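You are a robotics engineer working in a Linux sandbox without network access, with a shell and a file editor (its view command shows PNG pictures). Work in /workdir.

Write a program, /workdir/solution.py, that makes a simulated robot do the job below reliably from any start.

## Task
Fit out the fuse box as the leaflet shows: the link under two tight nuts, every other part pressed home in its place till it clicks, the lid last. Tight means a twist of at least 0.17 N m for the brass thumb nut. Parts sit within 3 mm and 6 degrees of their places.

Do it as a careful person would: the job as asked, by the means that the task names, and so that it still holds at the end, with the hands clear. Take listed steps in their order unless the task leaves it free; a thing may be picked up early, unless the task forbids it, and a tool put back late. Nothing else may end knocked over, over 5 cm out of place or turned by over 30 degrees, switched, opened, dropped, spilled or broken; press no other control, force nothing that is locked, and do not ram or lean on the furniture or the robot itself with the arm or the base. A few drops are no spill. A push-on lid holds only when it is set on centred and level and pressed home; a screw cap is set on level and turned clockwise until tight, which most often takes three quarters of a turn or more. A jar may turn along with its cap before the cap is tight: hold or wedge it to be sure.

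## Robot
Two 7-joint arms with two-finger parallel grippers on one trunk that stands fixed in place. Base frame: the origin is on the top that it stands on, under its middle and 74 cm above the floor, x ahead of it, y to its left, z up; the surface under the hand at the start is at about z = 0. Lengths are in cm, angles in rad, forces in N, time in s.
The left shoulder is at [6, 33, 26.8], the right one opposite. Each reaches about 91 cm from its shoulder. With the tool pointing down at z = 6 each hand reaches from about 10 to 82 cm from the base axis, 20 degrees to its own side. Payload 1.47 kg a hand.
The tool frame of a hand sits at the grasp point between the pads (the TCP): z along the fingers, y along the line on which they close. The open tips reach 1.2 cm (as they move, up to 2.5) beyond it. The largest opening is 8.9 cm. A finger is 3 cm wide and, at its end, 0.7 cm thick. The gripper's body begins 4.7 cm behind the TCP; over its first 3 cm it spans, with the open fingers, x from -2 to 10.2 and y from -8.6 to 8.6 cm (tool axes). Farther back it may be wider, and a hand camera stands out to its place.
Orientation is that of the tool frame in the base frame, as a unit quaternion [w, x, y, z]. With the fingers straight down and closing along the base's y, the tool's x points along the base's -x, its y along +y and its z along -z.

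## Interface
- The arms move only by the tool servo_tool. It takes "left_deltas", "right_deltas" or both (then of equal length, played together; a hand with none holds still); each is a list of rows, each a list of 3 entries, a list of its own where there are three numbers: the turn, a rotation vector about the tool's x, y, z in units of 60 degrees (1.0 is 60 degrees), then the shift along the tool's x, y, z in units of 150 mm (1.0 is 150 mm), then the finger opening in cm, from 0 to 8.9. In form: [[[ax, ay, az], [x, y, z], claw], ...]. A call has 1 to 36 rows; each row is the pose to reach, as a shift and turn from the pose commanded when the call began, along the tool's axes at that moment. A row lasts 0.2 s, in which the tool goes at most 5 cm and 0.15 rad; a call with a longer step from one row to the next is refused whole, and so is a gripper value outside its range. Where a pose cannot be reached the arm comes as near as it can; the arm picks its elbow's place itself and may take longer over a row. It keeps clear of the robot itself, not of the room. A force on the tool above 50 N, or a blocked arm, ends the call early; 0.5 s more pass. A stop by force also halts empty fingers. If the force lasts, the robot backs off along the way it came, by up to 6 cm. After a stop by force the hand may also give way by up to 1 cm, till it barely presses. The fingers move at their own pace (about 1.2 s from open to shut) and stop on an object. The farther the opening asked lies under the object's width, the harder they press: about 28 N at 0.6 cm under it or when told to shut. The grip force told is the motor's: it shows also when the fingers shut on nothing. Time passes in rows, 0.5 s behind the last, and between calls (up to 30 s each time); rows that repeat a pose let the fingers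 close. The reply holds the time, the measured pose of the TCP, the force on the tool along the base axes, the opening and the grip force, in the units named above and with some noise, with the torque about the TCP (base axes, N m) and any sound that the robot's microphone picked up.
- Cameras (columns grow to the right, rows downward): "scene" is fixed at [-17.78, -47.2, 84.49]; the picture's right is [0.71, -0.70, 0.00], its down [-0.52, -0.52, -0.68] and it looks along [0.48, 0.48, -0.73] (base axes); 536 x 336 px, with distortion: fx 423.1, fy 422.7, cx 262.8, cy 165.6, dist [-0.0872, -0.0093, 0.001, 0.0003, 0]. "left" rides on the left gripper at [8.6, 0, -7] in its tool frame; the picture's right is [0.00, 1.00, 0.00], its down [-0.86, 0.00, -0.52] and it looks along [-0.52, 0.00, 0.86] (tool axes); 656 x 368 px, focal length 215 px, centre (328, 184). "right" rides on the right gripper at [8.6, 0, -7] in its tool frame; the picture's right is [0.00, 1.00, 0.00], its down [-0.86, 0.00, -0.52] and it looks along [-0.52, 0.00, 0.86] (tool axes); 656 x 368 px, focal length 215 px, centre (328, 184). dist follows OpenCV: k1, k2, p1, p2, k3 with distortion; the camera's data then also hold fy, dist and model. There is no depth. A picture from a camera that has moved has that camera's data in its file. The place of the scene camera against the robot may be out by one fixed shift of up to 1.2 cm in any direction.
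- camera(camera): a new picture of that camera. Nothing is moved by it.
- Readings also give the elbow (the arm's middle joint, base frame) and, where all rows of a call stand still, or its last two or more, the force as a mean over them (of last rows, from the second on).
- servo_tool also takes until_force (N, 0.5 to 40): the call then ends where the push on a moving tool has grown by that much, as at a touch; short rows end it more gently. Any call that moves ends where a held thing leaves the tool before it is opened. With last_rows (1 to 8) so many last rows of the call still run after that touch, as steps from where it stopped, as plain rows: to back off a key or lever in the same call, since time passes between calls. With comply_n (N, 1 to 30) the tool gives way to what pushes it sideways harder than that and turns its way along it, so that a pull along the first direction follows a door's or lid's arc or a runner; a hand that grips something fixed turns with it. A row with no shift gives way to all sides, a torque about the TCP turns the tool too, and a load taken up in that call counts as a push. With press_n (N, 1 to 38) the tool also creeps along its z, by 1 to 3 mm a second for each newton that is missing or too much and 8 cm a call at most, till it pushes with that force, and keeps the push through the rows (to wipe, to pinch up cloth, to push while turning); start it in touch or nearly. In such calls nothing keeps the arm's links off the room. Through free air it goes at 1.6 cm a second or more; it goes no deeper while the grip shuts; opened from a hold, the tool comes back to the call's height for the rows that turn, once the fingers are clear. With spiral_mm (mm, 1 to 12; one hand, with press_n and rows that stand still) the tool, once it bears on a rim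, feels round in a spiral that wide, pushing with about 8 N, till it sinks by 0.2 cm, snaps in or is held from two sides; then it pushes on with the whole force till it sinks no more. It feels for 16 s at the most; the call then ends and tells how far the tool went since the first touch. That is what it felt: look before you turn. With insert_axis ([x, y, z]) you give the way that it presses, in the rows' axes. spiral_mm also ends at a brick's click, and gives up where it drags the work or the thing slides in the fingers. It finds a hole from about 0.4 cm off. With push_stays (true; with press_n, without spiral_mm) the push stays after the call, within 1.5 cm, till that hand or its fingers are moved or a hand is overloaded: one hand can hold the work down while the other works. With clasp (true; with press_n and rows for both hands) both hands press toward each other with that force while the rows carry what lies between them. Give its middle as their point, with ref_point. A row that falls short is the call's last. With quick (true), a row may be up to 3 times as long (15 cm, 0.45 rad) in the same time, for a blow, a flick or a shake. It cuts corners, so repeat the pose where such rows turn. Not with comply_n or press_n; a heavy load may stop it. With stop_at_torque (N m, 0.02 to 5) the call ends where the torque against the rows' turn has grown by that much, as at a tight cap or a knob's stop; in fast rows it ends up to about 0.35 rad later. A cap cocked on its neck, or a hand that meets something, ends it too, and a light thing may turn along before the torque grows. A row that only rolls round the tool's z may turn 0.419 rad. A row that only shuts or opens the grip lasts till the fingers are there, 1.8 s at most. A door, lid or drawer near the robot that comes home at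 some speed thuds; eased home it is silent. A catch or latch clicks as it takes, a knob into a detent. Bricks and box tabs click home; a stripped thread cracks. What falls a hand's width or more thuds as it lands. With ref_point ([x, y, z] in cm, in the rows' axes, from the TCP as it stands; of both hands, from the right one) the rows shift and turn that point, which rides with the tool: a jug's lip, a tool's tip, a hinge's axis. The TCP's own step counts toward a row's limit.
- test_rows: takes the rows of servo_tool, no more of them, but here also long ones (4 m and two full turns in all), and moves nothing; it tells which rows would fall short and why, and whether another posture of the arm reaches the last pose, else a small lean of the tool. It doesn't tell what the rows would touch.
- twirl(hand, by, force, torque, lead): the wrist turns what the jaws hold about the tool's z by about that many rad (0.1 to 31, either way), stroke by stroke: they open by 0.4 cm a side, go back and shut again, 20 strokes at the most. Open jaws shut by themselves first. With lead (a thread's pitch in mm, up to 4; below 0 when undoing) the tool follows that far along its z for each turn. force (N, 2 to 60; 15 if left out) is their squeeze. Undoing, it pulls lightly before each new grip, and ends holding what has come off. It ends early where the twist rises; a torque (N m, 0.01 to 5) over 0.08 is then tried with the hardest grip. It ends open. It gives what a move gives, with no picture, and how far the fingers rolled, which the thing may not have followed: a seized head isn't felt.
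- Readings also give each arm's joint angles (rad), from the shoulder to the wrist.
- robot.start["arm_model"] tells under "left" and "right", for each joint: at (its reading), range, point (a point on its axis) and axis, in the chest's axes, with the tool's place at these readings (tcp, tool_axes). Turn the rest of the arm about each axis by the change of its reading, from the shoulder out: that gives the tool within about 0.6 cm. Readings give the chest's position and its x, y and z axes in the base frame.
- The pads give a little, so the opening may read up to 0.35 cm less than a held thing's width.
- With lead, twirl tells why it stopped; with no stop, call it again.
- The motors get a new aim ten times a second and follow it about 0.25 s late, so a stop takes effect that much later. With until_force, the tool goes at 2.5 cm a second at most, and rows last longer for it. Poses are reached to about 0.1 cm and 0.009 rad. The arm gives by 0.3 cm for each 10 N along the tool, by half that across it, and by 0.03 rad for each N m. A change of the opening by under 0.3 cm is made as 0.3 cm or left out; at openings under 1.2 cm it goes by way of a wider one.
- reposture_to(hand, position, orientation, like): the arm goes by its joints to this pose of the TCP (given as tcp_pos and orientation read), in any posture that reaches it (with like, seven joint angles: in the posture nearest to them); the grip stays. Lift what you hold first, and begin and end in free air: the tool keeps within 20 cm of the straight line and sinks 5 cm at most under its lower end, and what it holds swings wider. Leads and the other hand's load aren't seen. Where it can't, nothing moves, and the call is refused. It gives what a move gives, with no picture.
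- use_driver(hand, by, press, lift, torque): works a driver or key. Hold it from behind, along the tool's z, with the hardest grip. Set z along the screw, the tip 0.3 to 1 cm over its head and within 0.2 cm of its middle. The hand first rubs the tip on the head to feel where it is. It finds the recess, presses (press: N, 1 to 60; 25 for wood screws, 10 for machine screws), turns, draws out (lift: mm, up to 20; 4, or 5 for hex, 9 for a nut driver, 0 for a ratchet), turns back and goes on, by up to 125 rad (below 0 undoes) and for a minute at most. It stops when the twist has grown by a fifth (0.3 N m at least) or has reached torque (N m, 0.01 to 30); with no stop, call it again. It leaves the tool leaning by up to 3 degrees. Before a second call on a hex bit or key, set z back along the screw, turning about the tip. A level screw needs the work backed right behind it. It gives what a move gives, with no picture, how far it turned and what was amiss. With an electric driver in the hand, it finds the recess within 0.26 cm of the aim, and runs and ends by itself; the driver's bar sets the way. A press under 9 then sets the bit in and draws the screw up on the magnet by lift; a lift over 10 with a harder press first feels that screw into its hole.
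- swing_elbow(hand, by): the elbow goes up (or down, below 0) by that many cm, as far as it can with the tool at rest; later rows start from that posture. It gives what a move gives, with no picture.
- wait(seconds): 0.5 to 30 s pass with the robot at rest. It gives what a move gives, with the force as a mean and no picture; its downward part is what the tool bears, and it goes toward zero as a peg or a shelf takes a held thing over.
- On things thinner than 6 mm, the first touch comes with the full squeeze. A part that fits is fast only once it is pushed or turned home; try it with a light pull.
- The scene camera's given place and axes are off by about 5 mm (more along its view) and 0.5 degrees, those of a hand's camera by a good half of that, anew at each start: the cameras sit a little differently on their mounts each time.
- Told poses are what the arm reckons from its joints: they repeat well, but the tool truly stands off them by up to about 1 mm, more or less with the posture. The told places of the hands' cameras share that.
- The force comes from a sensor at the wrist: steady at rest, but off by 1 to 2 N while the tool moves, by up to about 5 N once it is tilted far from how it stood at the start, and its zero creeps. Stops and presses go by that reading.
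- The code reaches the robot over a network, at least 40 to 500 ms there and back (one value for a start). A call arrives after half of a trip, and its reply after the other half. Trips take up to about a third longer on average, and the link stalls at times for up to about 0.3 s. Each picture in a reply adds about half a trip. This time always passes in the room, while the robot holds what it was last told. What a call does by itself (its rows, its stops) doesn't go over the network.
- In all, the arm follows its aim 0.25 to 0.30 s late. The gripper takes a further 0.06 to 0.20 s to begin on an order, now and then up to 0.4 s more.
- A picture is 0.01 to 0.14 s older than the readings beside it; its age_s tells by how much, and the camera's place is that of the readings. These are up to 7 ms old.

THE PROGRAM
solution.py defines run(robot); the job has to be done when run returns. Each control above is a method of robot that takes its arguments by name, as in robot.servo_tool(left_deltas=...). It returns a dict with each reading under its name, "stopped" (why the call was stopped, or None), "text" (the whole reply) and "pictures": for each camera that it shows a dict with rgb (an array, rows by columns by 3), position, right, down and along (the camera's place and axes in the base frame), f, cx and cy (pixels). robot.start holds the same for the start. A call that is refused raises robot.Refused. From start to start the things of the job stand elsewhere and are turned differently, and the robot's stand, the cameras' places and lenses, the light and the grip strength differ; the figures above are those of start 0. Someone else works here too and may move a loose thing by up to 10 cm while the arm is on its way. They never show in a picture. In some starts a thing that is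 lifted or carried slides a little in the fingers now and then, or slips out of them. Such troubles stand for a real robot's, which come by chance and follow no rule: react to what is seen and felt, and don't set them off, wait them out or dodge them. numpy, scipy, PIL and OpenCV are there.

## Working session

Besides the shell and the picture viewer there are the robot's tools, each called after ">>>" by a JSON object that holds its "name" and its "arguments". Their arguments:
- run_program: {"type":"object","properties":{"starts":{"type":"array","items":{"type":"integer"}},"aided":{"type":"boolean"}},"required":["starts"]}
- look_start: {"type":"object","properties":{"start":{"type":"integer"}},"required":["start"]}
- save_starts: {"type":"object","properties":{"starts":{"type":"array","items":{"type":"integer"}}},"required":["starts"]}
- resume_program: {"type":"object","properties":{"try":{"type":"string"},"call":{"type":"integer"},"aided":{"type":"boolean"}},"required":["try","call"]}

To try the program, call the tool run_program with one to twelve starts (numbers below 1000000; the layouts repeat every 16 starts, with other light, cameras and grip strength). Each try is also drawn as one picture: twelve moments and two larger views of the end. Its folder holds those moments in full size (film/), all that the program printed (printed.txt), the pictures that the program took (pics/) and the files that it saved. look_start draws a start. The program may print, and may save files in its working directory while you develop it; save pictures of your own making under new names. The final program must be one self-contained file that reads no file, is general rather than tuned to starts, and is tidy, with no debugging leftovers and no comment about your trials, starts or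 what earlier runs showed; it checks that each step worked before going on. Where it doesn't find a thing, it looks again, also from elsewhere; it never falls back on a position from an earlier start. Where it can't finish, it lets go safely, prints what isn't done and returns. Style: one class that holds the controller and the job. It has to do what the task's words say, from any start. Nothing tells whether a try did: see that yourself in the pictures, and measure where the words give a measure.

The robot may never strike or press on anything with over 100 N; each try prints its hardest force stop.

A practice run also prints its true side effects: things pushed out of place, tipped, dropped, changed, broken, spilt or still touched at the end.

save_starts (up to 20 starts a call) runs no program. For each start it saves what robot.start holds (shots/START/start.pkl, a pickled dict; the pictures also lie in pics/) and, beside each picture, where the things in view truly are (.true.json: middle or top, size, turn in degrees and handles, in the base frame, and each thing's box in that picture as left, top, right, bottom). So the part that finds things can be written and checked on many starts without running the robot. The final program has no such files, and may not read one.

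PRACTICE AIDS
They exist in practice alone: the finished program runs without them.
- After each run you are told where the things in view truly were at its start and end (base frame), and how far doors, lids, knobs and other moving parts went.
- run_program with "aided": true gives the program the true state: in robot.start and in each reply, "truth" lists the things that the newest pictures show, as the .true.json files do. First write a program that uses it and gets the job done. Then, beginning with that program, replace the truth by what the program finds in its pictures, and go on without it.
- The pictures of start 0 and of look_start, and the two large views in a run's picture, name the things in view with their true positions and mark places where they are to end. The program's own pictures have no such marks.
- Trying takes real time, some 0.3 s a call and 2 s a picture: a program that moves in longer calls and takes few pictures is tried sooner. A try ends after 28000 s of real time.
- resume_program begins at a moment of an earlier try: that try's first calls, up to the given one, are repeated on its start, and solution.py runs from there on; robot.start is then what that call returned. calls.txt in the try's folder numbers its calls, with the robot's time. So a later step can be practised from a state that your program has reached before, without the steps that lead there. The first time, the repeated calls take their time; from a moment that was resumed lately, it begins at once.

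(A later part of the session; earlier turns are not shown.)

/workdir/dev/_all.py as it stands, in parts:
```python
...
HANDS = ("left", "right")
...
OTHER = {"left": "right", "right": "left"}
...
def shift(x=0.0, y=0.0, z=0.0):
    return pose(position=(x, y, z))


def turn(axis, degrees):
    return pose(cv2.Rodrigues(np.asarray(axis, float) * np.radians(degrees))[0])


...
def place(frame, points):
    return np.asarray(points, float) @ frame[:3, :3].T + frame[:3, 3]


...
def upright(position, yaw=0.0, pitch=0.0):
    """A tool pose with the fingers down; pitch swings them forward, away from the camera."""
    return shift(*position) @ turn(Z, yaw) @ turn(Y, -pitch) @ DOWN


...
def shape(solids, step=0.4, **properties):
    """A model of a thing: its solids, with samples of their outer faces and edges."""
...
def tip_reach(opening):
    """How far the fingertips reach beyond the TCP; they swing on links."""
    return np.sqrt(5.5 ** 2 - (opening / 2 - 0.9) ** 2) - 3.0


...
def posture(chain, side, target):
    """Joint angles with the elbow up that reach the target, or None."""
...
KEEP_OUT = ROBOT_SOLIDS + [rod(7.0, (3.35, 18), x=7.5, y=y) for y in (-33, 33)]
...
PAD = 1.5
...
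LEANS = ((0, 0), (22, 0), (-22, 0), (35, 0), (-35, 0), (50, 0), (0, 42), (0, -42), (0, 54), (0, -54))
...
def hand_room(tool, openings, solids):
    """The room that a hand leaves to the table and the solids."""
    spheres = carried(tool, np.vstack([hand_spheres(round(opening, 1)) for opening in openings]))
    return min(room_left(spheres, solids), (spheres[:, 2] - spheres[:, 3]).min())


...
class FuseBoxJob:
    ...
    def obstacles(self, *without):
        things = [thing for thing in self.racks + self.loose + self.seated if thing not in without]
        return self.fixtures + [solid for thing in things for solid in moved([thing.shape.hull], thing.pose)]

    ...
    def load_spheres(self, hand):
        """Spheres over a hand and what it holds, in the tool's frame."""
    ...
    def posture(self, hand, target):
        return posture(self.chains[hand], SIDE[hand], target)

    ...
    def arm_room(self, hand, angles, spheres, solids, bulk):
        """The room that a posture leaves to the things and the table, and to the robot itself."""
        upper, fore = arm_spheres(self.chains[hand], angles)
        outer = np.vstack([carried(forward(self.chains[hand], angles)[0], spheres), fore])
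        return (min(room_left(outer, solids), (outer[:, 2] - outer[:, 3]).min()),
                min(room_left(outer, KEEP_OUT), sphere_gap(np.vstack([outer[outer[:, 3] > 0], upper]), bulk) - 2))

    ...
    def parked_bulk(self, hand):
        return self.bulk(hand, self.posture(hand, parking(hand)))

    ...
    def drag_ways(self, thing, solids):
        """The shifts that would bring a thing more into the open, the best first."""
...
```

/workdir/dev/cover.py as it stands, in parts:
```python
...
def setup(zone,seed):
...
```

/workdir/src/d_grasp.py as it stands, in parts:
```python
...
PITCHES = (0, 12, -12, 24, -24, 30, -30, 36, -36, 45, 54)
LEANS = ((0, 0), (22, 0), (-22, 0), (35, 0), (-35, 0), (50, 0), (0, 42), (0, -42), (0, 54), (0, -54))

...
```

```bash
cd /workdir && cat src/e_motion.py
```

```text
# --------------------------------------------------------------------------------- the job

class Setback(Exception):
    """A step didn't work out; the job looks again and tries anew."""


class NoWay(Setback):
    """An arm can't get to a pose from where it is; nothing has been touched."""


# Steps back along the fingers and straight up that take a hand clear of things.
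RETREATS = ((0, 0), (3, 0), (7, 0), (0, 5), (12, 0), (0, 12))


def parking(hand):
    return upright((24, 66 * SIDE[hand], 30), 180 + 40 * SIDE[hand])


class FuseBoxJob:
    """Drives both arms through the leaflet's steps."""

    def __init__(self, robot):
        self.robot = robot
        self.readings = robot.start
        chest = np.array(robot.start["chest position"], float)
        self.chains = {hand: arm_chain(robot.start["arm_model"][hand], chest) for hand in HANDS}
        self.claw = {hand: self.opening(hand) for hand in HANDS}
        self.aim = dict.fromkeys(HANDS)
        self.mount = {hand: np.eye(4) for hand in HANDS}
        self.bias = {hand: np.eye(4) for hand in HANDS}
        self.home = {hand: self.tool(hand) for hand in HANDS}
        self.trail = {hand: [(self.tool(hand), self.angles(hand))] for hand in HANDS}
        self.white = dict.fromkeys(HANDS)
        self.held = dict.fromkeys(HANDS)
        self.box = None
        self.fixtures = []
        self.markings = []
        self.bumps = []
        self.racks = []
        self.loose = []
        self.seated = []
        self.threaded = {}
        self.mistakes = collections.deque(maxlen=4)
        self.failed_grasps = []
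        self.last_seen = None
        self.clicked = False
        self.setbacks = 0
        self.todo = [step for group in LEAFLET_STEPS for step in group]

    # ---- readings

    def tool(self, hand):
        w, x, y, z = self.readings[hand + "_orientation"]
        return self.bias[hand] @ pose(Rotation.from_quat([x, y, z, w]).as_matrix(), self.readings[hand + "_tcp_pos"])

    def opening(self, hand):
        return round(float(np.clip(self.readings[hand + "_gripper_width"], 0.0, WIDE)), 2)

    def angles(self, hand):
        return np.array(self.readings[hand + "_joint angles"])

    def force(self, hand):
        return np.array(self.readings[hand + "_wrist_force"])

    def call(self, control, **arguments):
        """Use a control, note what was heard, and make sure that nothing held has been lost."""
        try:
            self.readings = getattr(self.robot, control)(**arguments)
        except self.robot.Refused as refusal:
            raise NoWay(f"{control} was refused: {refusal}") from refusal
        heard = str(self.readings.get("heard"))
        self.clicked = (self.clicked or "snap" in heard or "click" in heard) and "pop" not in heard
        for hand, held in self.held.items():
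            if held and self.opening(hand) < held.width - 0.45:
                raise self.slipped(hand)

    def slipped(self, hand):
        """The setback when the fingers have closed further; what still hangs in them is only to be laid down."""
        held, self.held[hand], self.aim[hand] = self.held[hand], None, None
        self.last_seen = self.tool(hand)[:3, 3]
        self.stand(hand, 3)
        if self.opening(hand) < self.claw[hand] + 0.25:
            return Setback(f"the {held.kind} has left the {hand} hand")
        self.held[hand] = Held(held.kind, shift(z=1) @ held.pose, self.opening(hand), "move")
        return Setback(f"the {held.kind} has slid in the {hand} hand")

    def picture(self, hand):
        picture = self.robot.camera(camera=hand)["pictures"][hand]
        view = make_view(picture, hand, inverse(self.bias[hand]) @ self.tool(hand), self.opening(hand))
        view.frame = self.bias[hand] @ view.told @ self.mount[hand]
        if self.white[hand] is None:
            self.white[hand] = table_colour([view])
        view.white = self.white[hand]
        return view

    # ---- moving

    def commanded(self, hand):
        """The pose from which the next rows count."""
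        tool, aim = self.tool(hand), self.aim[hand]
        give = 0.25 + 0.06 * np.linalg.norm(self.force(hand))
        return aim if aim is not None and gap(tool, aim)[0] < give else tool

    def follow(self, hand, path, claws=None, **options):
        """Move through a list of poses and openings; tells whether the move ran to its end."""
        back, claws = inverse(self.commanded(hand)), claws or [self.claw[hand]] * len(path)
        rows = [[(rotation_vector(back @ frame) / np.radians(60)).tolist(), (place(back, frame[:3, 3]) / 15).tolist(),
                 float(claw)] for frame, claw in zip(path, claws)]
        self.claw[hand] = claws[-1]
        self.call("servo_tool", **{hand + "_deltas": rows}, **options)
        whole = not self.readings["stopped"]
        self.aim[hand] = path[-1] if whole else None
        return whole

    def glide(self, hand, target, step=3.0, **options):
        """Move in a straight line; tells whether the move ran to its end."""
        return self.follow(hand, line(self.commanded(hand), target, step), **options)

    def move(self, hand, target, step=3.0, **options):
        """Move in a straight line that has to be free."""
        if not self.glide(hand, target, step, **options):
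            raise Setback(f"the {hand} hand has met something")
        if not within(self.tool(hand), target, 0.35, 4.0):
            self.aim[hand] = None
            raise NoWay(f"the {hand} hand falls short of its place")

    def stand(self, hand, count, **options):
        self.call("servo_tool", **{hand + "_deltas": [[[0, 0, 0], [0, 0, 0], float(self.claw[hand])]] * count},
                  **options)

    def grip(self, hand, claw):
        self.claw[hand] = claw
        self.stand(hand, 2)

    def obstacles(self, *without):
        things = [thing for thing in self.racks + self.loose + self.seated if thing not in without]
        return self.fixtures + [solid for thing in things for solid in moved([thing.shape.hull], thing.pose)]

    def scenery(self, *without):
        """All that pictures are known to show."""
        things = [thing for thing in self.racks + self.loose + self.seated if thing not in without]
        return self.fixtures + self.markings + ROBOT_SOLIDS + solids_of(things)

    def hand_model(self, hand):
        return moved(hand_solids(self.opening(hand)), self.tool(hand))

    def load_spheres(self, hand):
        """Spheres over a hand and what it holds, in the tool's frame."""
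        spheres = hand_spheres(round(self.opening(hand), 1))
        held = self.held[hand]
        if held is not None:
            points = place(held.pose, np.vstack([held.shape.corners, held.shape.edges[::4, :3]]))
            spheres = np.vstack([spheres, np.column_stack([points, np.full(len(points), 0.01)])])
        return spheres

    def bulk(self, hand, angles=None):
        """Spheres over a whole arm and its load, as it stands or in another posture."""
        angles = self.angles(hand) if angles is None else angles
        upper, fore = arm_spheres(self.chains[hand], angles)
        spheres = carried(forward(self.chains[hand], angles)[0], self.load_spheres(hand))
        return np.vstack([upper + (0, 0, 0, 3.3), fore, spheres[spheres[:, 3] > 0]])

    def posture(self, hand, target):
        return posture(self.chains[hand], SIDE[hand], target)

    def present_chain(self, hand):
        """An arm's joints, corrected so that they give the tool's present pose exactly."""
        chain = self.chains[hand]
        error = inverse(forward(chain, self.angles(hand))[0]) @ self.tool(hand)
        return SimpleNamespace(**{**vars(chain), "tool": chain.tool @ error})

    def arm_room(self, hand, angles, spheres, solids, bulk):
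        """The room that a posture leaves to the things and the table, and to the robot itself."""
        upper, fore = arm_spheres(self.chains[hand], angles)
        outer = np.vstack([carried(forward(self.chains[hand], angles)[0], spheres), fore])
        return (min(room_left(outer, solids), (outer[:, 2] - outer[:, 3]).min()),
                min(room_left(outer, KEEP_OUT), sphere_gap(np.vstack([outer[outer[:, 3] > 0], upper]), bulk) - 2))

    def reach(self, hand, target, margin=1.0, bulk=None):
        """A posture in which the hand stands at the target with room to spare, or None."""
        angles = self.posture(hand, target)
        if angles is None:
            return None
        bulk = self.bulk(OTHER[hand]) if bulk is None else bulk
        things, own = self.arm_room(hand, angles, self.load_spheres(hand), self.obstacles(), bulk)
        return angles if things > margin and own > 0.3 else None

    def sweep_is_free(self, hand, start, end, margin, wary=False):
        """Whether turning the joints evenly from one posture to another keeps clear of everything.

        Near the robot itself the arm may choose a lower way of its own; a wary check leaves room for that.
        """
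        spheres, solids, bulk = self.load_spheres(hand), self.obstacles() + self.bumps, self.bulk(OTHER[hand])
        postures = np.linspace(start, end, 4 + int(np.abs(end - start).max() / 0.2))
        things, own = np.transpose([self.arm_room(hand, angles, spheres, solids, bulk) for angles in postures])
        return (things.min() > margin + 4 * (wary and own.min() < 3)
                and own.min() > min(margin / 3, own[0] - 0.3, own[-1] - 0.3))

    def reposture(self, hand, target, angles):
        """Go by the joints to a pose in that posture; tells whether the hand has got there."""
        told = inverse(self.bias[hand]) @ target
        x, y, z, w = Rotation.from_matrix(told[:3, :3]).as_quat()
        self.aim[hand] = None
        self.call("reposture_to", hand=hand, position=told[:3, 3].tolist(),
                  orientation=[float(w), float(x), float(y), float(z)], like=angles.tolist())
        return not self.readings["stopped"] and gap(self.tool(hand), target)[0] <= 0.6

    def swing(self, hand, target, angles, margin):
        """Turn the joints evenly to a pose; an arm that is stopped goes back, and later swings shun that spot."""
        chain = self.chains[hand]
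        if not self.sweep_is_free(hand, self.angles(hand), angles, margin):
            raise NoWay(f"the {hand} arm stands badly for its way")
        start = (self.tool(hand), self.angles(hand))
        for like in pieces(chain, start[1], angles):
            before = (self.tool(hand), self.angles(hand))
            if not self.reposture(hand, target if np.allclose(like, angles) else forward(chain, like)[0], like):
                self.bumps = self.bumps[-3:] + moved([slab(6, 6, (-3, 3))], shift(*self.tool(hand)[:3, 3]))
                with contextlib.suppress(NoWay):
                    self.reposture(hand, *before)
                raise Setback(f"the {hand} arm has stopped on its way")
        self.aim[hand] = target
        self.trail[hand] = [(target, angles), start] + self.trail[hand][:4]

    def stations(self, hand, end, margin):
        """Poses at, behind or over a pose, to which the arm may swing, with their postures."""
        poses = [shift(z=up) @ end @ shift(z=-back) for back, up in RETREATS]
        stations = [(station, self.reach(hand, station, 1.2 * margin)) for station in poses]
        return [(station, angles) for station, angles in stations if angles is not None]

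    def departures(self, hand, sideways, margin):
        """Poses, with their postures, to which a hand can draw back before its arm swings."""
        here, now, chain = self.tool(hand), self.angles(hand), self.present_chain(hand)
        if sideways:
            ways = [turn(Z, SIDE[hand] * angle)[:3, 0] for angle in (45, 0, 90, -45, 135, -90, 180)]
            poses = [self.trail[hand][0][0]] + [shift(*9 * way + 5 * Z) @ here for way in ways]
        else:
            poses = [shift(z=up) @ here @ shift(z=-back) for back, up in RETREATS]
        spheres, solids, bulk = self.load_spheres(hand), self.obstacles(), self.bulk(OTHER[hand])
        least = min(0.3, self.arm_room(hand, now, spheres, solids, bulk)[1] - 0.3)
        for frame in poses:
            angles, error = converge(chain, frame, now, 0.07)
            things, own = self.arm_room(hand, angles, spheres, solids, bulk)
            if (error < 4e-3 and things > margin + 0.1 and own > least
                    and (not sideways or self.line_is_free(hand, frame))):
                yield frame, angles

    def route(self, hand, target, failures, margin):
        """The legs of a clear way to a pose as (pose, posture), or None; after failures, a more roundabout one.

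        Out of a tight corner the way may lead back through the places where the arm has lately been.
        """
        ends, hub = self.stations(hand, target, margin), upright((32, 24 * SIDE[hand], 28), 135 * SIDE[hand])
        ends, hub = ends[min(failures, len(ends) - 1):], [(hub, self.posture(hand, hub))]
        ways = [(sideways, between) for sideways in (False, True) for between in ([], hub)][min(failures, 3):]
        ways += [(False, self.trail[hand][:count] + onward) for count in (2, 4, 6) for onward in ([], hub)]
        for sideways, between in ways if ends else ():
            starts = list(self.departures(hand, sideways, margin))[max(0, failures - 2):]
            for wary in (True, False):
                def free(*legs):
                    return all(self.sweep_is_free(hand, one[1], two[1], margin, wary)
                               for one, two in itertools.pairwise(legs))

                pairs = sorted(itertools.product(range(len(starts)), range(len(ends))), key=sum)
                for start, end in pairs if free(*between) else ():
                    if free(starts[start], *between[:1] or [ends[end]]) and free(*between[-1:], ends[end]):
                        return [starts[start], *between, ends[end]]
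        return None

    def line_is_free(self, hand, target):
        """Whether the arm can go straight to a pose, elbow up and no nearer to things than at the line's ends."""
        here, angles, chain = self.tool(hand), self.angles(hand), self.present_chain(hand)
        spheres, solids, bulk = self.load_spheres(hand), self.obstacles(), self.bulk(OTHER[hand])
        most_twist, rooms = max(0.6, abs(angles[2]) + 0.2), []
        for frame in [here] + line(here, target, 2.0):
            angles, error = converge(chain, frame, angles, 0.07)
            if error > 4e-3 or abs(angles[2]) > most_twist:
                return False
            rooms.append(self.arm_room(hand, angles, spheres, solids, bulk))
        return (np.min(rooms, axis=0) > np.clip(np.minimum(rooms[0], rooms[-1]) - 0.3, 0, (2.0, 0.3))).all()

    def travel(self, hand, target):
        """Go to a pose in free air by a way that is clear."""
        for failures in itertools.count():
            if within(self.tool(hand), target, 3.0, 25.0):
                break
            if abs(self.angles(hand)[2]) > 0.8:
                with contextlib.suppress(NoWay):
                    self.call("swing_elbow", hand=hand, by=30)
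            routes = ((self.route(hand, target, failures, margin), margin) for margin in (3.0, 1.2) if failures < 6)
            legs, margin = next(filter(first, routes), (None, None))
            if legs is None:
                if not self.line_is_free(hand, target):
                    raise NoWay(f"there is no clear way for the {hand} arm")
                break
            with contextlib.suppress(NoWay):
                if not within(self.tool(hand), legs[0][0], 0.5, 5.0):
                    self.move(hand, legs[0][0])
                for station, angles in legs[1:]:
                    if np.abs(angles - self.angles(hand)).max() > 0.03:
                        self.swing(hand, station, angles, margin * 2 / 3)
                break
        if not within(self.commanded(hand), target, 0.03, 0.3):
            self.move(hand, target)

    def is_parked(self, hand):
        return gap(self.tool(hand), parking(hand))[0] < 1

    def park(self, hand):
        """Take an arm out of the way; if the other arm bars its way, that one goes first."""
        if not self.is_parked(hand):
            try:
                self.travel(hand, parking(hand))
            except NoWay:
                self.travel(OTHER[hand], parking(OTHER[hand]))
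                self.travel(hand, parking(hand))

    def parked_bulk(self, hand):
        return self.bulk(hand, self.posture(hand, parking(hand)))
```

```bash
cd /workdir && cat src/a_geom.py
```

```text
"""Fit out the fuse box with two arms.

Loose parts lie on their sides. One hand picks a part up by its edges and hands it to the
other, which takes it by its top and presses it into its socket. Everything is found by fitting
solid models to pictures of the hand cameras, which are calibrated on the box at the start.

Lengths are in cm. A pose is a 4 x 4 matrix. A part's own frame has its origin in the middle of
its top, z toward its pins and x along its socket's slots.
"""
import collections
import contextlib
import functools
import itertools
from types import SimpleNamespace

import cv2
import numpy as np
from scipy.optimize import least_squares
from scipy.spatial.transform import Rotation

HANDS = ("left", "right")
SIDE = {"left": 1.0, "right": -1.0}
OTHER = {"left": "right", "right": "left"}
X, Y, Z = np.eye(3)
WIDE = 8.9


# ---------------------------------------------------------------------------------- poses

def pose(rotation=None, position=None):
    result = np.eye(4)
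    if rotation is not None:
        result[:3, :3] = rotation
    if position is not None:
        result[:3, 3] = position
    return result


def shift(x=0.0, y=0.0, z=0.0):
    return pose(position=(x, y, z))


def turn(axis, degrees):
    return pose(cv2.Rodrigues(np.asarray(axis, float) * np.radians(degrees))[0])


def nudge(change):
    """The pose made of a shift and a rotation vector."""
    return pose(cv2.Rodrigues(np.array(change[3:6], float))[0], change[:3])


def inverse(frame):
    return pose(frame[:3, :3].T, -frame[:3, :3].T @ frame[:3, 3])


def place(frame, points):
    return np.asarray(points, float) @ frame[:3, :3].T + frame[:3, 3]


def unit(vector):
    vector = np.asarray(vector, float)
    return vector / np.maximum(np.linalg.norm(vector, axis=-1, keepdims=True), 1e-9)


def axes(z_axis, x_hint, position=None):
    """The pose with this z whose x is as near to the hint as it can be."""
    z_axis = unit(z_axis)
    y_axis = unit(np.cross(z_axis, x_hint))
    return pose(np.column_stack([np.cross(y_axis, z_axis), y_axis, z_axis]), position)


def rotation_vector(frame):
    return Rotation.from_matrix(frame[:3, :3]).as_rotvec()


def gap(first, second):
    """Distance and angle (degrees) between two poses."""
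    cosine = (np.trace(first[:3, :3].T @ second[:3, :3]) - 1) / 2
    return np.linalg.norm(first[:3, 3] - second[:3, 3]), np.degrees(np.arccos(np.clip(cosine, -1, 1)))


def within(first, second, distance, degrees):
    return max(np.divide(gap(first, second), (distance, degrees))) < 1


def line(start, end, step):
    """Poses at even steps on the straight way from one pose to another, as many as one call takes at most."""
    change = inverse(start) @ end
    change = np.r_[change[:3, 3], rotation_vector(change)]
    count = min(34, int(max(np.linalg.norm(change[:3]) / step, np.linalg.norm(change[3:]) / 0.13)) + 1)
    return [start @ nudge(change * i / count) for i in range(1, count + 1)]


DOWN = turn(Y, 180)
CAMERA = shift(8.6, 0, -7) @ axes((-0.518, 0, 0.855), Y)


def upright(position, yaw=0.0, pitch=0.0):
    """A tool pose with the fingers down; pitch swings them forward, away from the camera."""
    return shift(*position) @ turn(Z, yaw) @ turn(Y, -pitch) @ DOWN


def heading(tool):
    """The yaw with which upright gives a pose like this one."""
    return np.degrees(np.arctan2(-tool[0, 1], tool[1, 1]))


def looking_at(target, distance, yaw, slant):
    """The tool pose whose camera sees the target from that far, slanted from straight above."""
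    tool = upright(target, yaw, slant - 31.2)
    return shift(*(-tool[:3, :3] @ (CAMERA[:3, 3] + distance * CAMERA[:3, 2]))) @ tool


# --------------------------------------------------------------------------------- solids

def prism(outline, z_range, material=None, smooth=False):
    """A convex solid along z over a counterclockwise outline."""
    outline = np.asarray(outline, float)
    sides = np.roll(outline, -1, axis=0) - outline
    normals = unit(np.column_stack([sides[:, 1], -sides[:, 0], np.zeros(len(sides))]))
    offsets = np.r_[(normals[:, :2] * outline).sum(1), -z_range[0], z_range[1]]
    corners = np.vstack([np.column_stack([outline, np.full(len(outline), z)]) for z in z_range])
    return SimpleNamespace(normals=np.vstack([normals, -Z, Z]), offsets=offsets, corners=corners,
                           material=material, smooth=smooth)


def block(x_range, y_range, z_range, material=None):
    (x0, x1), (y0, y1) = sorted(x_range), sorted(y_range)
    return prism([(x0, y0), (x1, y0), (x1, y1), (x0, y1)], sorted(z_range), material)


def slab(width, depth, z_range, material=None, x=0.0, y=0.0):
    return block((x - width / 2, x + width / 2), (y - depth / 2, y + depth / 2), z_range, material)


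def rod(radius, z_range, material=None, x=0.0, y=0.0, sides=16):
    angles = np.arange(sides) * 2 * np.pi / sides
    outline = np.column_stack([x + radius * np.cos(angles), y + radius * np.sin(angles)])
    return prism(outline, z_range, material, smooth=True)


def moved(solids, frame):
    result = []
    for solid in solids:
        normals = solid.normals @ frame[:3, :3].T
        result.append(SimpleNamespace(
            normals=normals, offsets=solid.offsets + normals @ frame[:3, 3],
            corners=place(frame, solid.corners), material=solid.material, smooth=solid.smooth))
    return result


def clearance(points, solids):
    """For each point, a lower bound of its distance to the solids (below 0 inside one)."""
    result = np.full(len(points), 99.0)
    for solid in solids:
        result = np.minimum(result, (points @ solid.normals.T - solid.offsets).max(1))
    return result


def hidden(points, eye, solids):
    """Whether an opaque solid lies between the eye and each point."""
    rays = points - eye
    limit = 1 - 0.03 / np.linalg.norm(rays, axis=1)
    result = np.zeros(len(points), bool)
    for solid in (solid for solid in solids if solid.material != "clear"):
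        rate = rays @ solid.normals.T
        rate[np.abs(rate) < 1e-9] = 1e-9
        cut = (solid.offsets - solid.normals @ eye) / rate
        enter = np.where(rate < 0, cut, 0).max(1)
        leave = np.where(rate > 0, cut, np.inf).min(1)
        result |= (enter < leave) & (enter < limit)
    return result


def spaced(start, end, step):
    """The middles of equal pieces of a line, and the length of one piece."""
    length = np.linalg.norm(end - start)
    count = max(1, round(length / step))
    return start + (end - start) * ((np.arange(count) + 0.5) / count)[:, None], length / count


def face_samples(solid, step):
    """Rows of point, normal and area that cover a prism."""
    count = len(solid.corners) // 2
    low, high = solid.corners[:count], solid.corners[count:]
    rows = []
    for i in range(count):
        spots, width = spaced(low[i], low[(i + 1) % count], step)
        rises, height = spaced(np.zeros(3), high[i] - low[i], step)
        rows += [[*(p + rise), *solid.normals[i], width * height] for p in spots for rise in rises]
    least, size = low.min(0), np.ptp(low, axis=0)
    spots, width = spaced(least, least + X * size[0], step)
    across, depth = spaced(np.zeros(3), Y * size[1], step)
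    for point in (p + offset for p in spots for offset in across):
        if (solid.normals[:count] @ point < solid.offsets[:count]).all():
            rows.append([*point, *-Z, width * depth])
            rows.append([*(point + high[0] - low[0]), *Z, width * depth])
    return np.array(rows)


def edge_samples(solid, step):
    """Rows of point, direction, both faces' normals, length and sharpness along a prism's edges."""
    count = len(solid.corners) // 2
    low, high = solid.corners[:count], solid.corners[count:]
    rows = []
    for i in range(count):
        j = (i + 1) % count
        for start, end, other, sharp in ((low[i], low[j], -Z, True), (high[i], high[j], Z, True),
                                         (low[j], high[j], solid.normals[j], not solid.smooth)):
            spots, length = spaced(start, end, step)
            rows += [[*p, *unit(end - start), *solid.normals[i], *other, length, sharp] for p in spots]
    return np.array(rows)


def shape(solids, step=0.4, **properties):
    """A model of a thing: its solids, with samples of their outer faces and edges."""
    faces, edges, materials = [], [], []
    for solid in solids:
        others = [other for other in solids if other is not solid]
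        rows = face_samples(solid, step)
        faces.append(rows[clearance(rows[:, :3], others) > 0.01])
        rows = edge_samples(solid, step)
        alike = [other for other in others if other.material == solid.material]
        edges.append(rows[(clearance(rows[:, :3], alike) > 0.02) & (clearance(rows[:, :3], others) > -0.005)])
        materials += [solid.material] * len(faces[-1])
    corners = np.vstack([solid.corners for solid in solids])
    low, high = corners.min(0), corners.max(0)
    return SimpleNamespace(solids=solids, faces=np.vstack(faces), edges=np.vstack(edges), materials=materials,
                           corners=corners, middle=(low + high) / 2, size=high - low,
                           hull=block(*zip(low, high)), **properties)


# ------------------------------------------------------------------------------ the robot

def tip_reach(opening):
    """How far the fingertips reach beyond the TCP; they swing on links."""
    return np.sqrt(5.5 ** 2 - (opening / 2 - 0.9) ** 2) - 3.0


def finger_solids(opening):
    inner, tip = opening / 2, tip_reach(opening)
    pieces = ((1.5, 0.0, 0.7, 0.0, 5.2), (0.65, 0.7, 1.3, 0.9, 4.2), (1.5, 0.4, 1.9, 3.9, 6.0),
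              (1.0, 1.2, 3.5, 5.0, 8.0))
    return [block((-half, half), (side * (inner + y0), side * (inner + y1)), (tip - z0, tip - z1), "black")
            for side in (-1, 1) for half, y0, y1, z0, z1 in pieces]


def hand_solids(opening):
    return finger_solids(opening) + [slab(4.0, 7.0, (-7.7, -4.7)), slab(7.0, 11.0, (-15.0, -7.7)),
                                     slab(3.6, 3.6, (-10.2, -6.2), x=9.3)]


@functools.cache
def hand_spheres(opening):
    """Rows of centre and radius that cover a hand, finely at the fingertips."""
    inner, tip = opening / 2, tip_reach(opening)
    rows = []
    for side in (-1, 1):
        rows += [(x, side * (inner + y), tip - z, 0.0) for x in np.linspace(-1.5, 1.5, 7) for y in (0, 0.35, 0.7)
                 for z in (0, 0.45, 0.9, 1.5, 2.2, 3.0)]
        rows += [(x, side * (inner + 1.3), tip - z, 0.0) for x in (-0.65, 0, 0.65) for z in (0.9, 1.5, 2.2, 3.0)]
        rows += [(x, side * (inner + 1.1), tip - 4.6, 0.8) for x in (-0.8, 0.8)]
        rows += [(0, side * (inner + 2.6), tip - 6.1, 1.1), (0, side * (inner / 2 + 5), -6.8, 1.8),
                 (0, side * 1.5, -6.7, 2.1), (0, side * 2.0, -10.5, 3.9), (0, side * 5.0, -16.5, 2.0)]
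    rows += [(9.2, 0, -8.0, 2.4), (6.5, 0, -10.8, 1.3), (-5.2, 0, -10.5, 2.4),
             (0, 0, -15, 4.3), (0, 0, -20, 4.5), (0, 0, -25, 5.0)]
    return np.array(rows)


def body_spheres(opening):
    """The spheres of a hand without its fingertips."""
    spheres = hand_spheres(round(opening, 1))
    return spheres[spheres[:, 3] > 0]


def arm_chain(model, chest):
    """An arm's joints in the base frame."""
    low, high = np.array(model["range"]).T
    joint_axes = unit(model["axis"])
    return SimpleNamespace(
        at=np.array(model["at"]), low=low + 0.08, high=high - 0.08, axes=joint_axes,
        points=np.array(model["point"]) + chest, cross=np.cross(np.eye(3), joint_axes[:, None]),
        tool=axes(model["tool_axes"][2], model["tool_axes"][0], np.array(model["tcp"]) + chest))


def forward(chain, angles):
    """The tool's pose, and each joint's point and axis."""
    change = (angles - chain.at)[:, None, None]
    turns = np.eye(3) + np.sin(change) * chain.cross + (1 - np.cos(change)) * chain.cross @ chain.cross
    rotation, position = np.eye(3), np.zeros(3)
    points, joint_axes = np.empty((7, 3)), np.empty((7, 3))
    for i in range(7):
        points[i], joint_axes[i] = rotation @ chain.points[i] + position, rotation @ chain.axes[i]
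        rotation = rotation @ turns[i]
        position = points[i] - rotation @ chain.points[i]
    return pose(rotation, position) @ chain.tool, points, joint_axes


def converge(chain, target, angles, slack=0.0, elbow_up=0.0):
    """Damped least squares toward the target, with the joints' ranges widened by slack; the angles and what is left."""
    low, high = chain.low - slack, chain.high + slack
    for _ in range(40):
        tool, points, joint_axes = forward(chain, angles)
        error = np.r_[(target[:3, 3] - tool[:3, 3]) / 30, rotation_vector(target @ inverse(tool))]
        jacobian = np.vstack([np.cross(joint_axes, tool[:3, 3] - points).T / 30, joint_axes.T])
        free = np.ones(7)
        for _ in range(2):
            active = jacobian * free
            solver = active.T @ np.linalg.inv(active @ active.T + 3e-4 * np.eye(6))
            wish = -elbow_up * angles * (np.arange(7) == 2) * free
            step = solver @ (error - active @ wish) + wish
            free = free * ~(((angles >= high) & (step > 0)) | ((angles <= low) & (step < 0)))
        angles = np.clip(angles + step * min(1.0, 0.5 / max(np.abs(step).max(), 1e-9)), low, high)
        if np.abs(step).max() < 3e-3:
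            break
    return angles, np.linalg.norm(error)


def posture(chain, side, target):
    """Joint angles with the elbow up that reach the target, or None."""
    wrist = place(target, (0, 0, -22)) - chain.points[0]
    angles = np.array([-side * np.arctan2(wrist[1], wrist[0]), 0.0, 0.0, 1.9, 0.0, 1.2, 0.0])
    roll = forward(chain, angles)[0][:3, :3].T @ target[:3, 0]
    angles[6] = side * -np.arctan2(roll[1], roll[0])
    wrist_only = np.eye(7)[6]
    angles, _ = converge(chain, target, angles, 9 * wrist_only, 0.5)
    angles[6] = np.clip((angles[6] + np.pi) % (2 * np.pi) - np.pi, chain.low[6] + 0.05, chain.high[6] - 0.05)
    angles, error = converge(chain, target, angles, -0.05 * wrist_only, 0.5)
    return angles if error < 4e-3 else None


def pieces(chain, start, end):
    """Postures that cut an even turning of the joints into pieces in which the tool goes fairly straight."""
    for count in (1, 2, 3, 4):
        path = np.array([forward(chain, angles)[0][:3, 3] for angles in np.linspace(start, end, 4 * count + 1)])
        straight = np.vstack([np.linspace(one, two, 4, endpoint=False) for one, two in zip(path[::4], path[4::4])])
        bulge = path[:-1] - straight
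        if np.linalg.norm(bulge, axis=1).max() < 15 and bulge[:, 2].min() > -3.5:
            break
    return np.linspace(start, end, count + 1)[1:]


def strain(angles):
    """How awkward a posture is: 0 unless the arm leans far back, folds up, stretches or twists its elbow aside."""
    return np.maximum(0, [-0.8 - angles[1], angles[3] - 2.95, 1.0 - angles[3], abs(angles[2]) - 0.3]) @ (4, 10, 5, 2)


def arm_spheres(chain, angles):
    """Spheres over the upper arm, and spheres over the forearm and wrist."""
    _, points, _ = forward(chain, angles)
    upper = [(*(points[1] + share * (points[3] - points[1])), 7.5) for share in (0, 0.33, 0.66, 1)]
    fore = [(*(points[3] + share * (points[4] - points[3])), 7.0) for share in (0.25, 0.5, 0.75, 1)]
    return np.array(upper), np.array(fore)


def sphere_gap(first, second):
    distances = np.linalg.norm(first[:, None, :3] - second[None, :, :3], axis=2)
    return (distances - first[:, None, 3] - second[None, :, 3]).min()


def carried(frame, spheres):
    return np.column_stack([place(frame, spheres[:, :3]), spheres[:, 3]])


def room_left(spheres, solids):
    """The least distance of the spheres from the solids."""
    return (clearance(spheres[:, :3], solids) - spheres[:, 3]).min()


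ROBOT_SOLIDS = [rod(5.2, (0, 11)), slab(14.0, 5.0, (7, 12), x=-1.5), slab(14.0, 5.0, (10, 80), x=-5.0)] + [
    solid for y in (-33, 33)
    for solid in (rod(6.6, (0, 1.5), x=6, y=y), rod(5.0, (0, 18), x=6, y=y), slab(8, 6, (0, 6), x=-1, y=y))]
KEEP_OUT = ROBOT_SOLIDS + [rod(7.0, (3.35, 18), x=7.5, y=y) for y in (-33, 33)]
```

```bash
cd /workdir && sed -i 's/(-35, 0), (50, 0), (0, 42)/(-35, 0), (-50, 0), (0, 42)/' src/d_grasp.py && grep -n LEANS src/d_grasp.py && ./mk && time ./py dev/cover.py base 0 60 v 2>&1 | grep -v " grasp " | cut -c1-170
```

```text
11:LEANS = ((0, 0), (22, 0), (-22, 0), (35, 0), (-35, 0), (-50, 0), (0, 42), (0, -42), (0, 54), (0, -54))
2381 solution.py
2 drag red fuse [ 14.5 -31.    0.4] gap 0.3 z[0.3 1.  0. ] box[35. 13.]  8s
4 drag link [ 5.6 24.   0.8] gap 1.4 z[-0. -0. -1.] box[35.  8.]  3s
5 drag red fuse [ 14.3 -35.6   0.4] gap 0.2 z[ 0.8  0.6 -0. ] box[35. -2.]  8s
7 drag puller [ 0.3 39.6  1.4] gap 0.8 z[-1.   0.1 -0. ] box[35. 13.]  7s
8 NONE red fuse [ 14.  -30.8   0.4] gap 0.2 z[1.  0.2 0. ] box[35. -2.]  9s
9 drag red fuse [ 0.4 39.7  0.4] gap 0.7 z[-0.6 -0.8  0. ] box[35.  3.]  4s
10 drag link [ 9.2 23.9  1. ] gap 0.2 z[-1.   0.3  0. ] box[25.  8.] left move 35 [ 0.1  0.4 -0.9] 2s
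13 drag red fuse [ 14.1 -33.6   0.4] gap 0.1 z[-0.2 -1.  -0. ] box[35.  8.]  7s
15 NONE nut [ 13.5 -34.5   0.8] gap 0.1 z[ 0. -0. -1.] box[25.  8.]  11s
17 NONE red fuse [ 12.6 -36.2   1.4] gap 0.1 z[-0.1 -1.   0. ] box[35. -2.]  9s
18 NONE flasher [13.  38.3  1.4] gap 0.3 z[-0.2  1.   0. ] box[35.  3.]  10s
19 drag flasher [  1.  -26.6   1.4] gap 0.2 z[-0.7 -0.7 -0. ] box[25.  8.]  2s
20 drag red fuse [ 10.5 -25.9   0.4] gap 0.1 z[-1.  -0.1 -0. ] box[35. 13.]  2s
21 drag red fuse [11.9 27.7  1.4] gap 0.0 z[-1.   0.2  0. ] box[ 35. -17.] left move 20 [-0.6  0.1 -0.8] 7s
23 drag nut [  7.1 -25.2   1.1] gap 0.2 z[-1. -0.  0.] box[35. -2.]  2s
24 drag red fuse [11.8 41.   0.4] gap 1.3 z[0.8 0.6 0. ] box[25.  8.]  3s
25 drag nut [  5.7 -24.    1.1] gap 1.2 z[ 0.9  0.4 -0. ] box[35. 13.] right move 28 [ 0.2 -0.4 -0.9] 2s
26 drag black relay [15.2 36.3  1.4] gap 1.0 z[ 1.  -0.2  0. ] box[35. -2.]  10s
27 NONE nut [12.7 29.2  0.8] gap 0.1 z[0. 0. 1.] box[35.  3.]  12s
28 drag red fuse [ 1.1 26.6  1.4] gap 0.1 z[ 0.1  1.  -0. ] box[25.  8.] left move 22 [ 0.1  0.5 -0.9] 4s
31 drag link [ 1.5 26.5  1. ] gap 0.1 z[0.8 0.6 0. ] box[35.  8.]  6s
33 NONE flasher [ 14.1 -34.1   1.4] gap 0.2 z[-0. -1.  0.] box[25.  8.]  9s
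34 drag flasher [  0.1 -26.9   1.4] gap 0.1 z[0.4 0.9 0. ] box[35. 13.]  4s
36 NONE nut [12.5 29.1  1.1] gap 0.1 z[-0.9 -0.4 -0. ] box[35.  3.]  9s
41 drag link [ 12.3 -26.7   0.8] gap 1.2 z[-0.  0. -1.] box[35. -2.]  3s
42 drag nut [11.4 39.   0.8] gap 0.4 z[0. 0. 1.] box[25.  8.]  4s
43 drag puller [  8.2 -24.6   0.5] gap 0.3 z[-1.  -0.3  0. ] box[35. 13.]  2s
44 NONE nut [ 14.1 -31.2   1.1] gap 0.8 z[-0.4 -0.9  0. ] box[35. -2.]  9s
45 drag puller [ 3.  24.6  0.5] gap 0.2 z[-0.4  0.9  0. ] box[35.  3.]  2s
46 awk link [12.9 36.5  0.8] gap 0.2 z[0. 0. 1.] box[25.  8.] left move 26 [-0.5 -0.3 -0.8] 10s
50 NONE red fuse [14.7 30.   0.4] gap 0.8 z[-0.4  0.9  0. ] box[35. -2.]  10s
51 drag link [ 13.5 -29.6   0.8] gap 0.8 z[0. 0. 1.] box[25.  8.]  7s
52 NONE puller [14.7 34.1  0.5] gap 0.1 z[ 1.  -0.1  0. ] box[35. 13.]  10s
54 drag red fuse [ 14.  -30.    0.4] gap 0.1 z[-1.   0.1  0. ] box[35.  3.]  2s
55 drag red fuse [ 14.6 -35.6   0.4] gap 0.4 z[ 0.8 -0.6  0. ] box[25.  8.]  8s
56 drag nut [ 7.6 25.6  1.1] gap 0.1 z[0.6 0.8 0. ] box[35. 13.]  2s
57 drag nut [ 5.3 41.3  1.1] gap 0.8 z[-0.7 -0.7  0. ] box[ 35. -17.] left move 20 [-0.4 -0.4 -0.8] 4s
58 drag red fuse [ 9.  24.   0.4] gap 1.5 z[-1.  -0.3  0. ] box[35.  8.]  2s
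59 drag puller [10.9 25.1  0.5] gap 0.6 z[-0.9  0.5  0. ] box[35. -2.]  1s
base {'grasp': 21, 'drag': 28, 'NONE': 10, 'awk': 1}
real	1m24.692s
user	2m46.292s
sys	0m0.223s
```

```bash
cd /workdir && cat > dev/p12.py <<'EOF'
from cover import *
def why(seed):
    j,t,step,d=setup('base',seed); solids=j.obstacles(t)
    ways=j.drag_ways(t,solids)
    out=[f"{seed} {t.kind} {t.middle} ways {len(ways)} {ways[:3]}"]
    if not ways: return '\n'.join(out)
    body = place(t.pose, t.shape.solids[0].corners)
    top=np.r_[body.mean(0)[:2],body[:,2].max()]
    for (pitch,roll) in LEANS+((50,0),(-62,0),(0,65),(0,-65)):
        c=collections.Counter()
        for hand in HANDS:
            bulk=j.parked_bulk(OTHER[hand])
            for yaw in range(0,360,30):
                tool=upright(top,yaw,pitch)@turn(X,roll); tool = tool @ shift(-np.sign(pitch) * PAD, -np.sign(roll) * 0.7, -tip_reach(0.0))
                if hand_room(tool,(0.0,),solids+KEEP_OUT)<0.05: c[hand[0]+':room']+=1; continue
                r=[]
                for back,least in((1.2,0),(7,1.5)):
                    a=j.posture(hand,tool@shift(z=-back))
                    if a is None: r.append('ik'); continue
                    th,own=j.arm_room(hand,a,j.load_spheres(hand),j.obstacles(),bulk)
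                    r.append(f'th{th:.1f}' if th<least else f'own{own:.1f}' if own<.3 else 'ok')
                c[hand[0]+f'{yaw}:'+'/'.join(r)]+=1
        out.append(f"   {pitch,roll} "+' '.join(k for k in c if 'room' not in k))
    return '\n'.join(out)
if __name__=='__main__':
    with Pool(3) as p:
        for r in p.map(why,[int(a) for a in sys.argv[1:]]): print(r)
EOF
./py dev/p12.py 8 50 15 33 | cut -c1-260
```

```text
8 red fuse [ 14.  -30.8   0.4] ways 142 [array([6.8, 1.8, 0. ]), array([7., 0., 0.]), array([6.1, 3.5, 0. ])]
   (0, 0) 
   (22, 0) 
   (-22, 0) 
   (35, 0) 
   (-35, 0) 
   (-50, 0) 
   (0, 42) 
   (0, -42) 
   (0, 54) 
   (0, -54) 
   (50, 0) 
   (-62, 0) 
   (0, 65) 
   (0, -65) 
50 red fuse [14.7 30.   0.4] ways 146 [array([ 6.1, -3.5,  0. ]), array([ 6.8, -1.8,  0. ]), array([ 4.9, -4.9,  0. ])]
   (0, 0) 
   (22, 0) 
   (-22, 0) 
   (35, 0) 
   (-35, 0) 
   (-50, 0) 
   (0, 42) l180:th-0.3/ok l210:th-0.3/ok r180:th-0.3/ok r210:th-0.3/ok
   (0, -42) l0:th-0.3/ok l30:th-0.3/ok r0:th-0.3/ok r30:th-0.3/ok
   (0, 54) 
   (0, -54) l0:th-1.3/ok r0:th-1.3/ok
   (50, 0) 
   (-62, 0) l270:own-1.5/ok r270:own-1.5/ok
   (0, 65) 
   (0, -65) 
15 nut [ 13.5 -34.5   0.8] ways 136 [array([ 6.8, -1.8,  0. ]), array([7., 0., 0.]), array([ 6.3, -1.7,  0. ])]
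   (0, 0) 
   (22, 0) 
   (-22, 0) 
   (35, 0) 
   (-35, 0) 
   (-50, 0) 
   (0, 42) 
   (0, -42) 
   (0, 54) 
   (0, -54) 
   (50, 0) 
   (-62, 0) 
   (0, 65) 
   (0, -65) 
33 flasher [ 14.1 -34.1   1.4] ways 130 [array([ 6.8, -1.8,  0. ]), array([7., 0., 0.]), array([ 6.3, -1.7,  0. ])]
   (0, 0) 
   (22, 0) 
   (-22, 0) 
   (35, 0) 
   (-35, 0) 
   (-50, 0) 
   (0, 42) 
   (0, -42) 
   (0, 54) 
   (0, -54) 
   (50, 0) 
   (-62, 0) 
   (0, 65) 
   (0, -65) 
```

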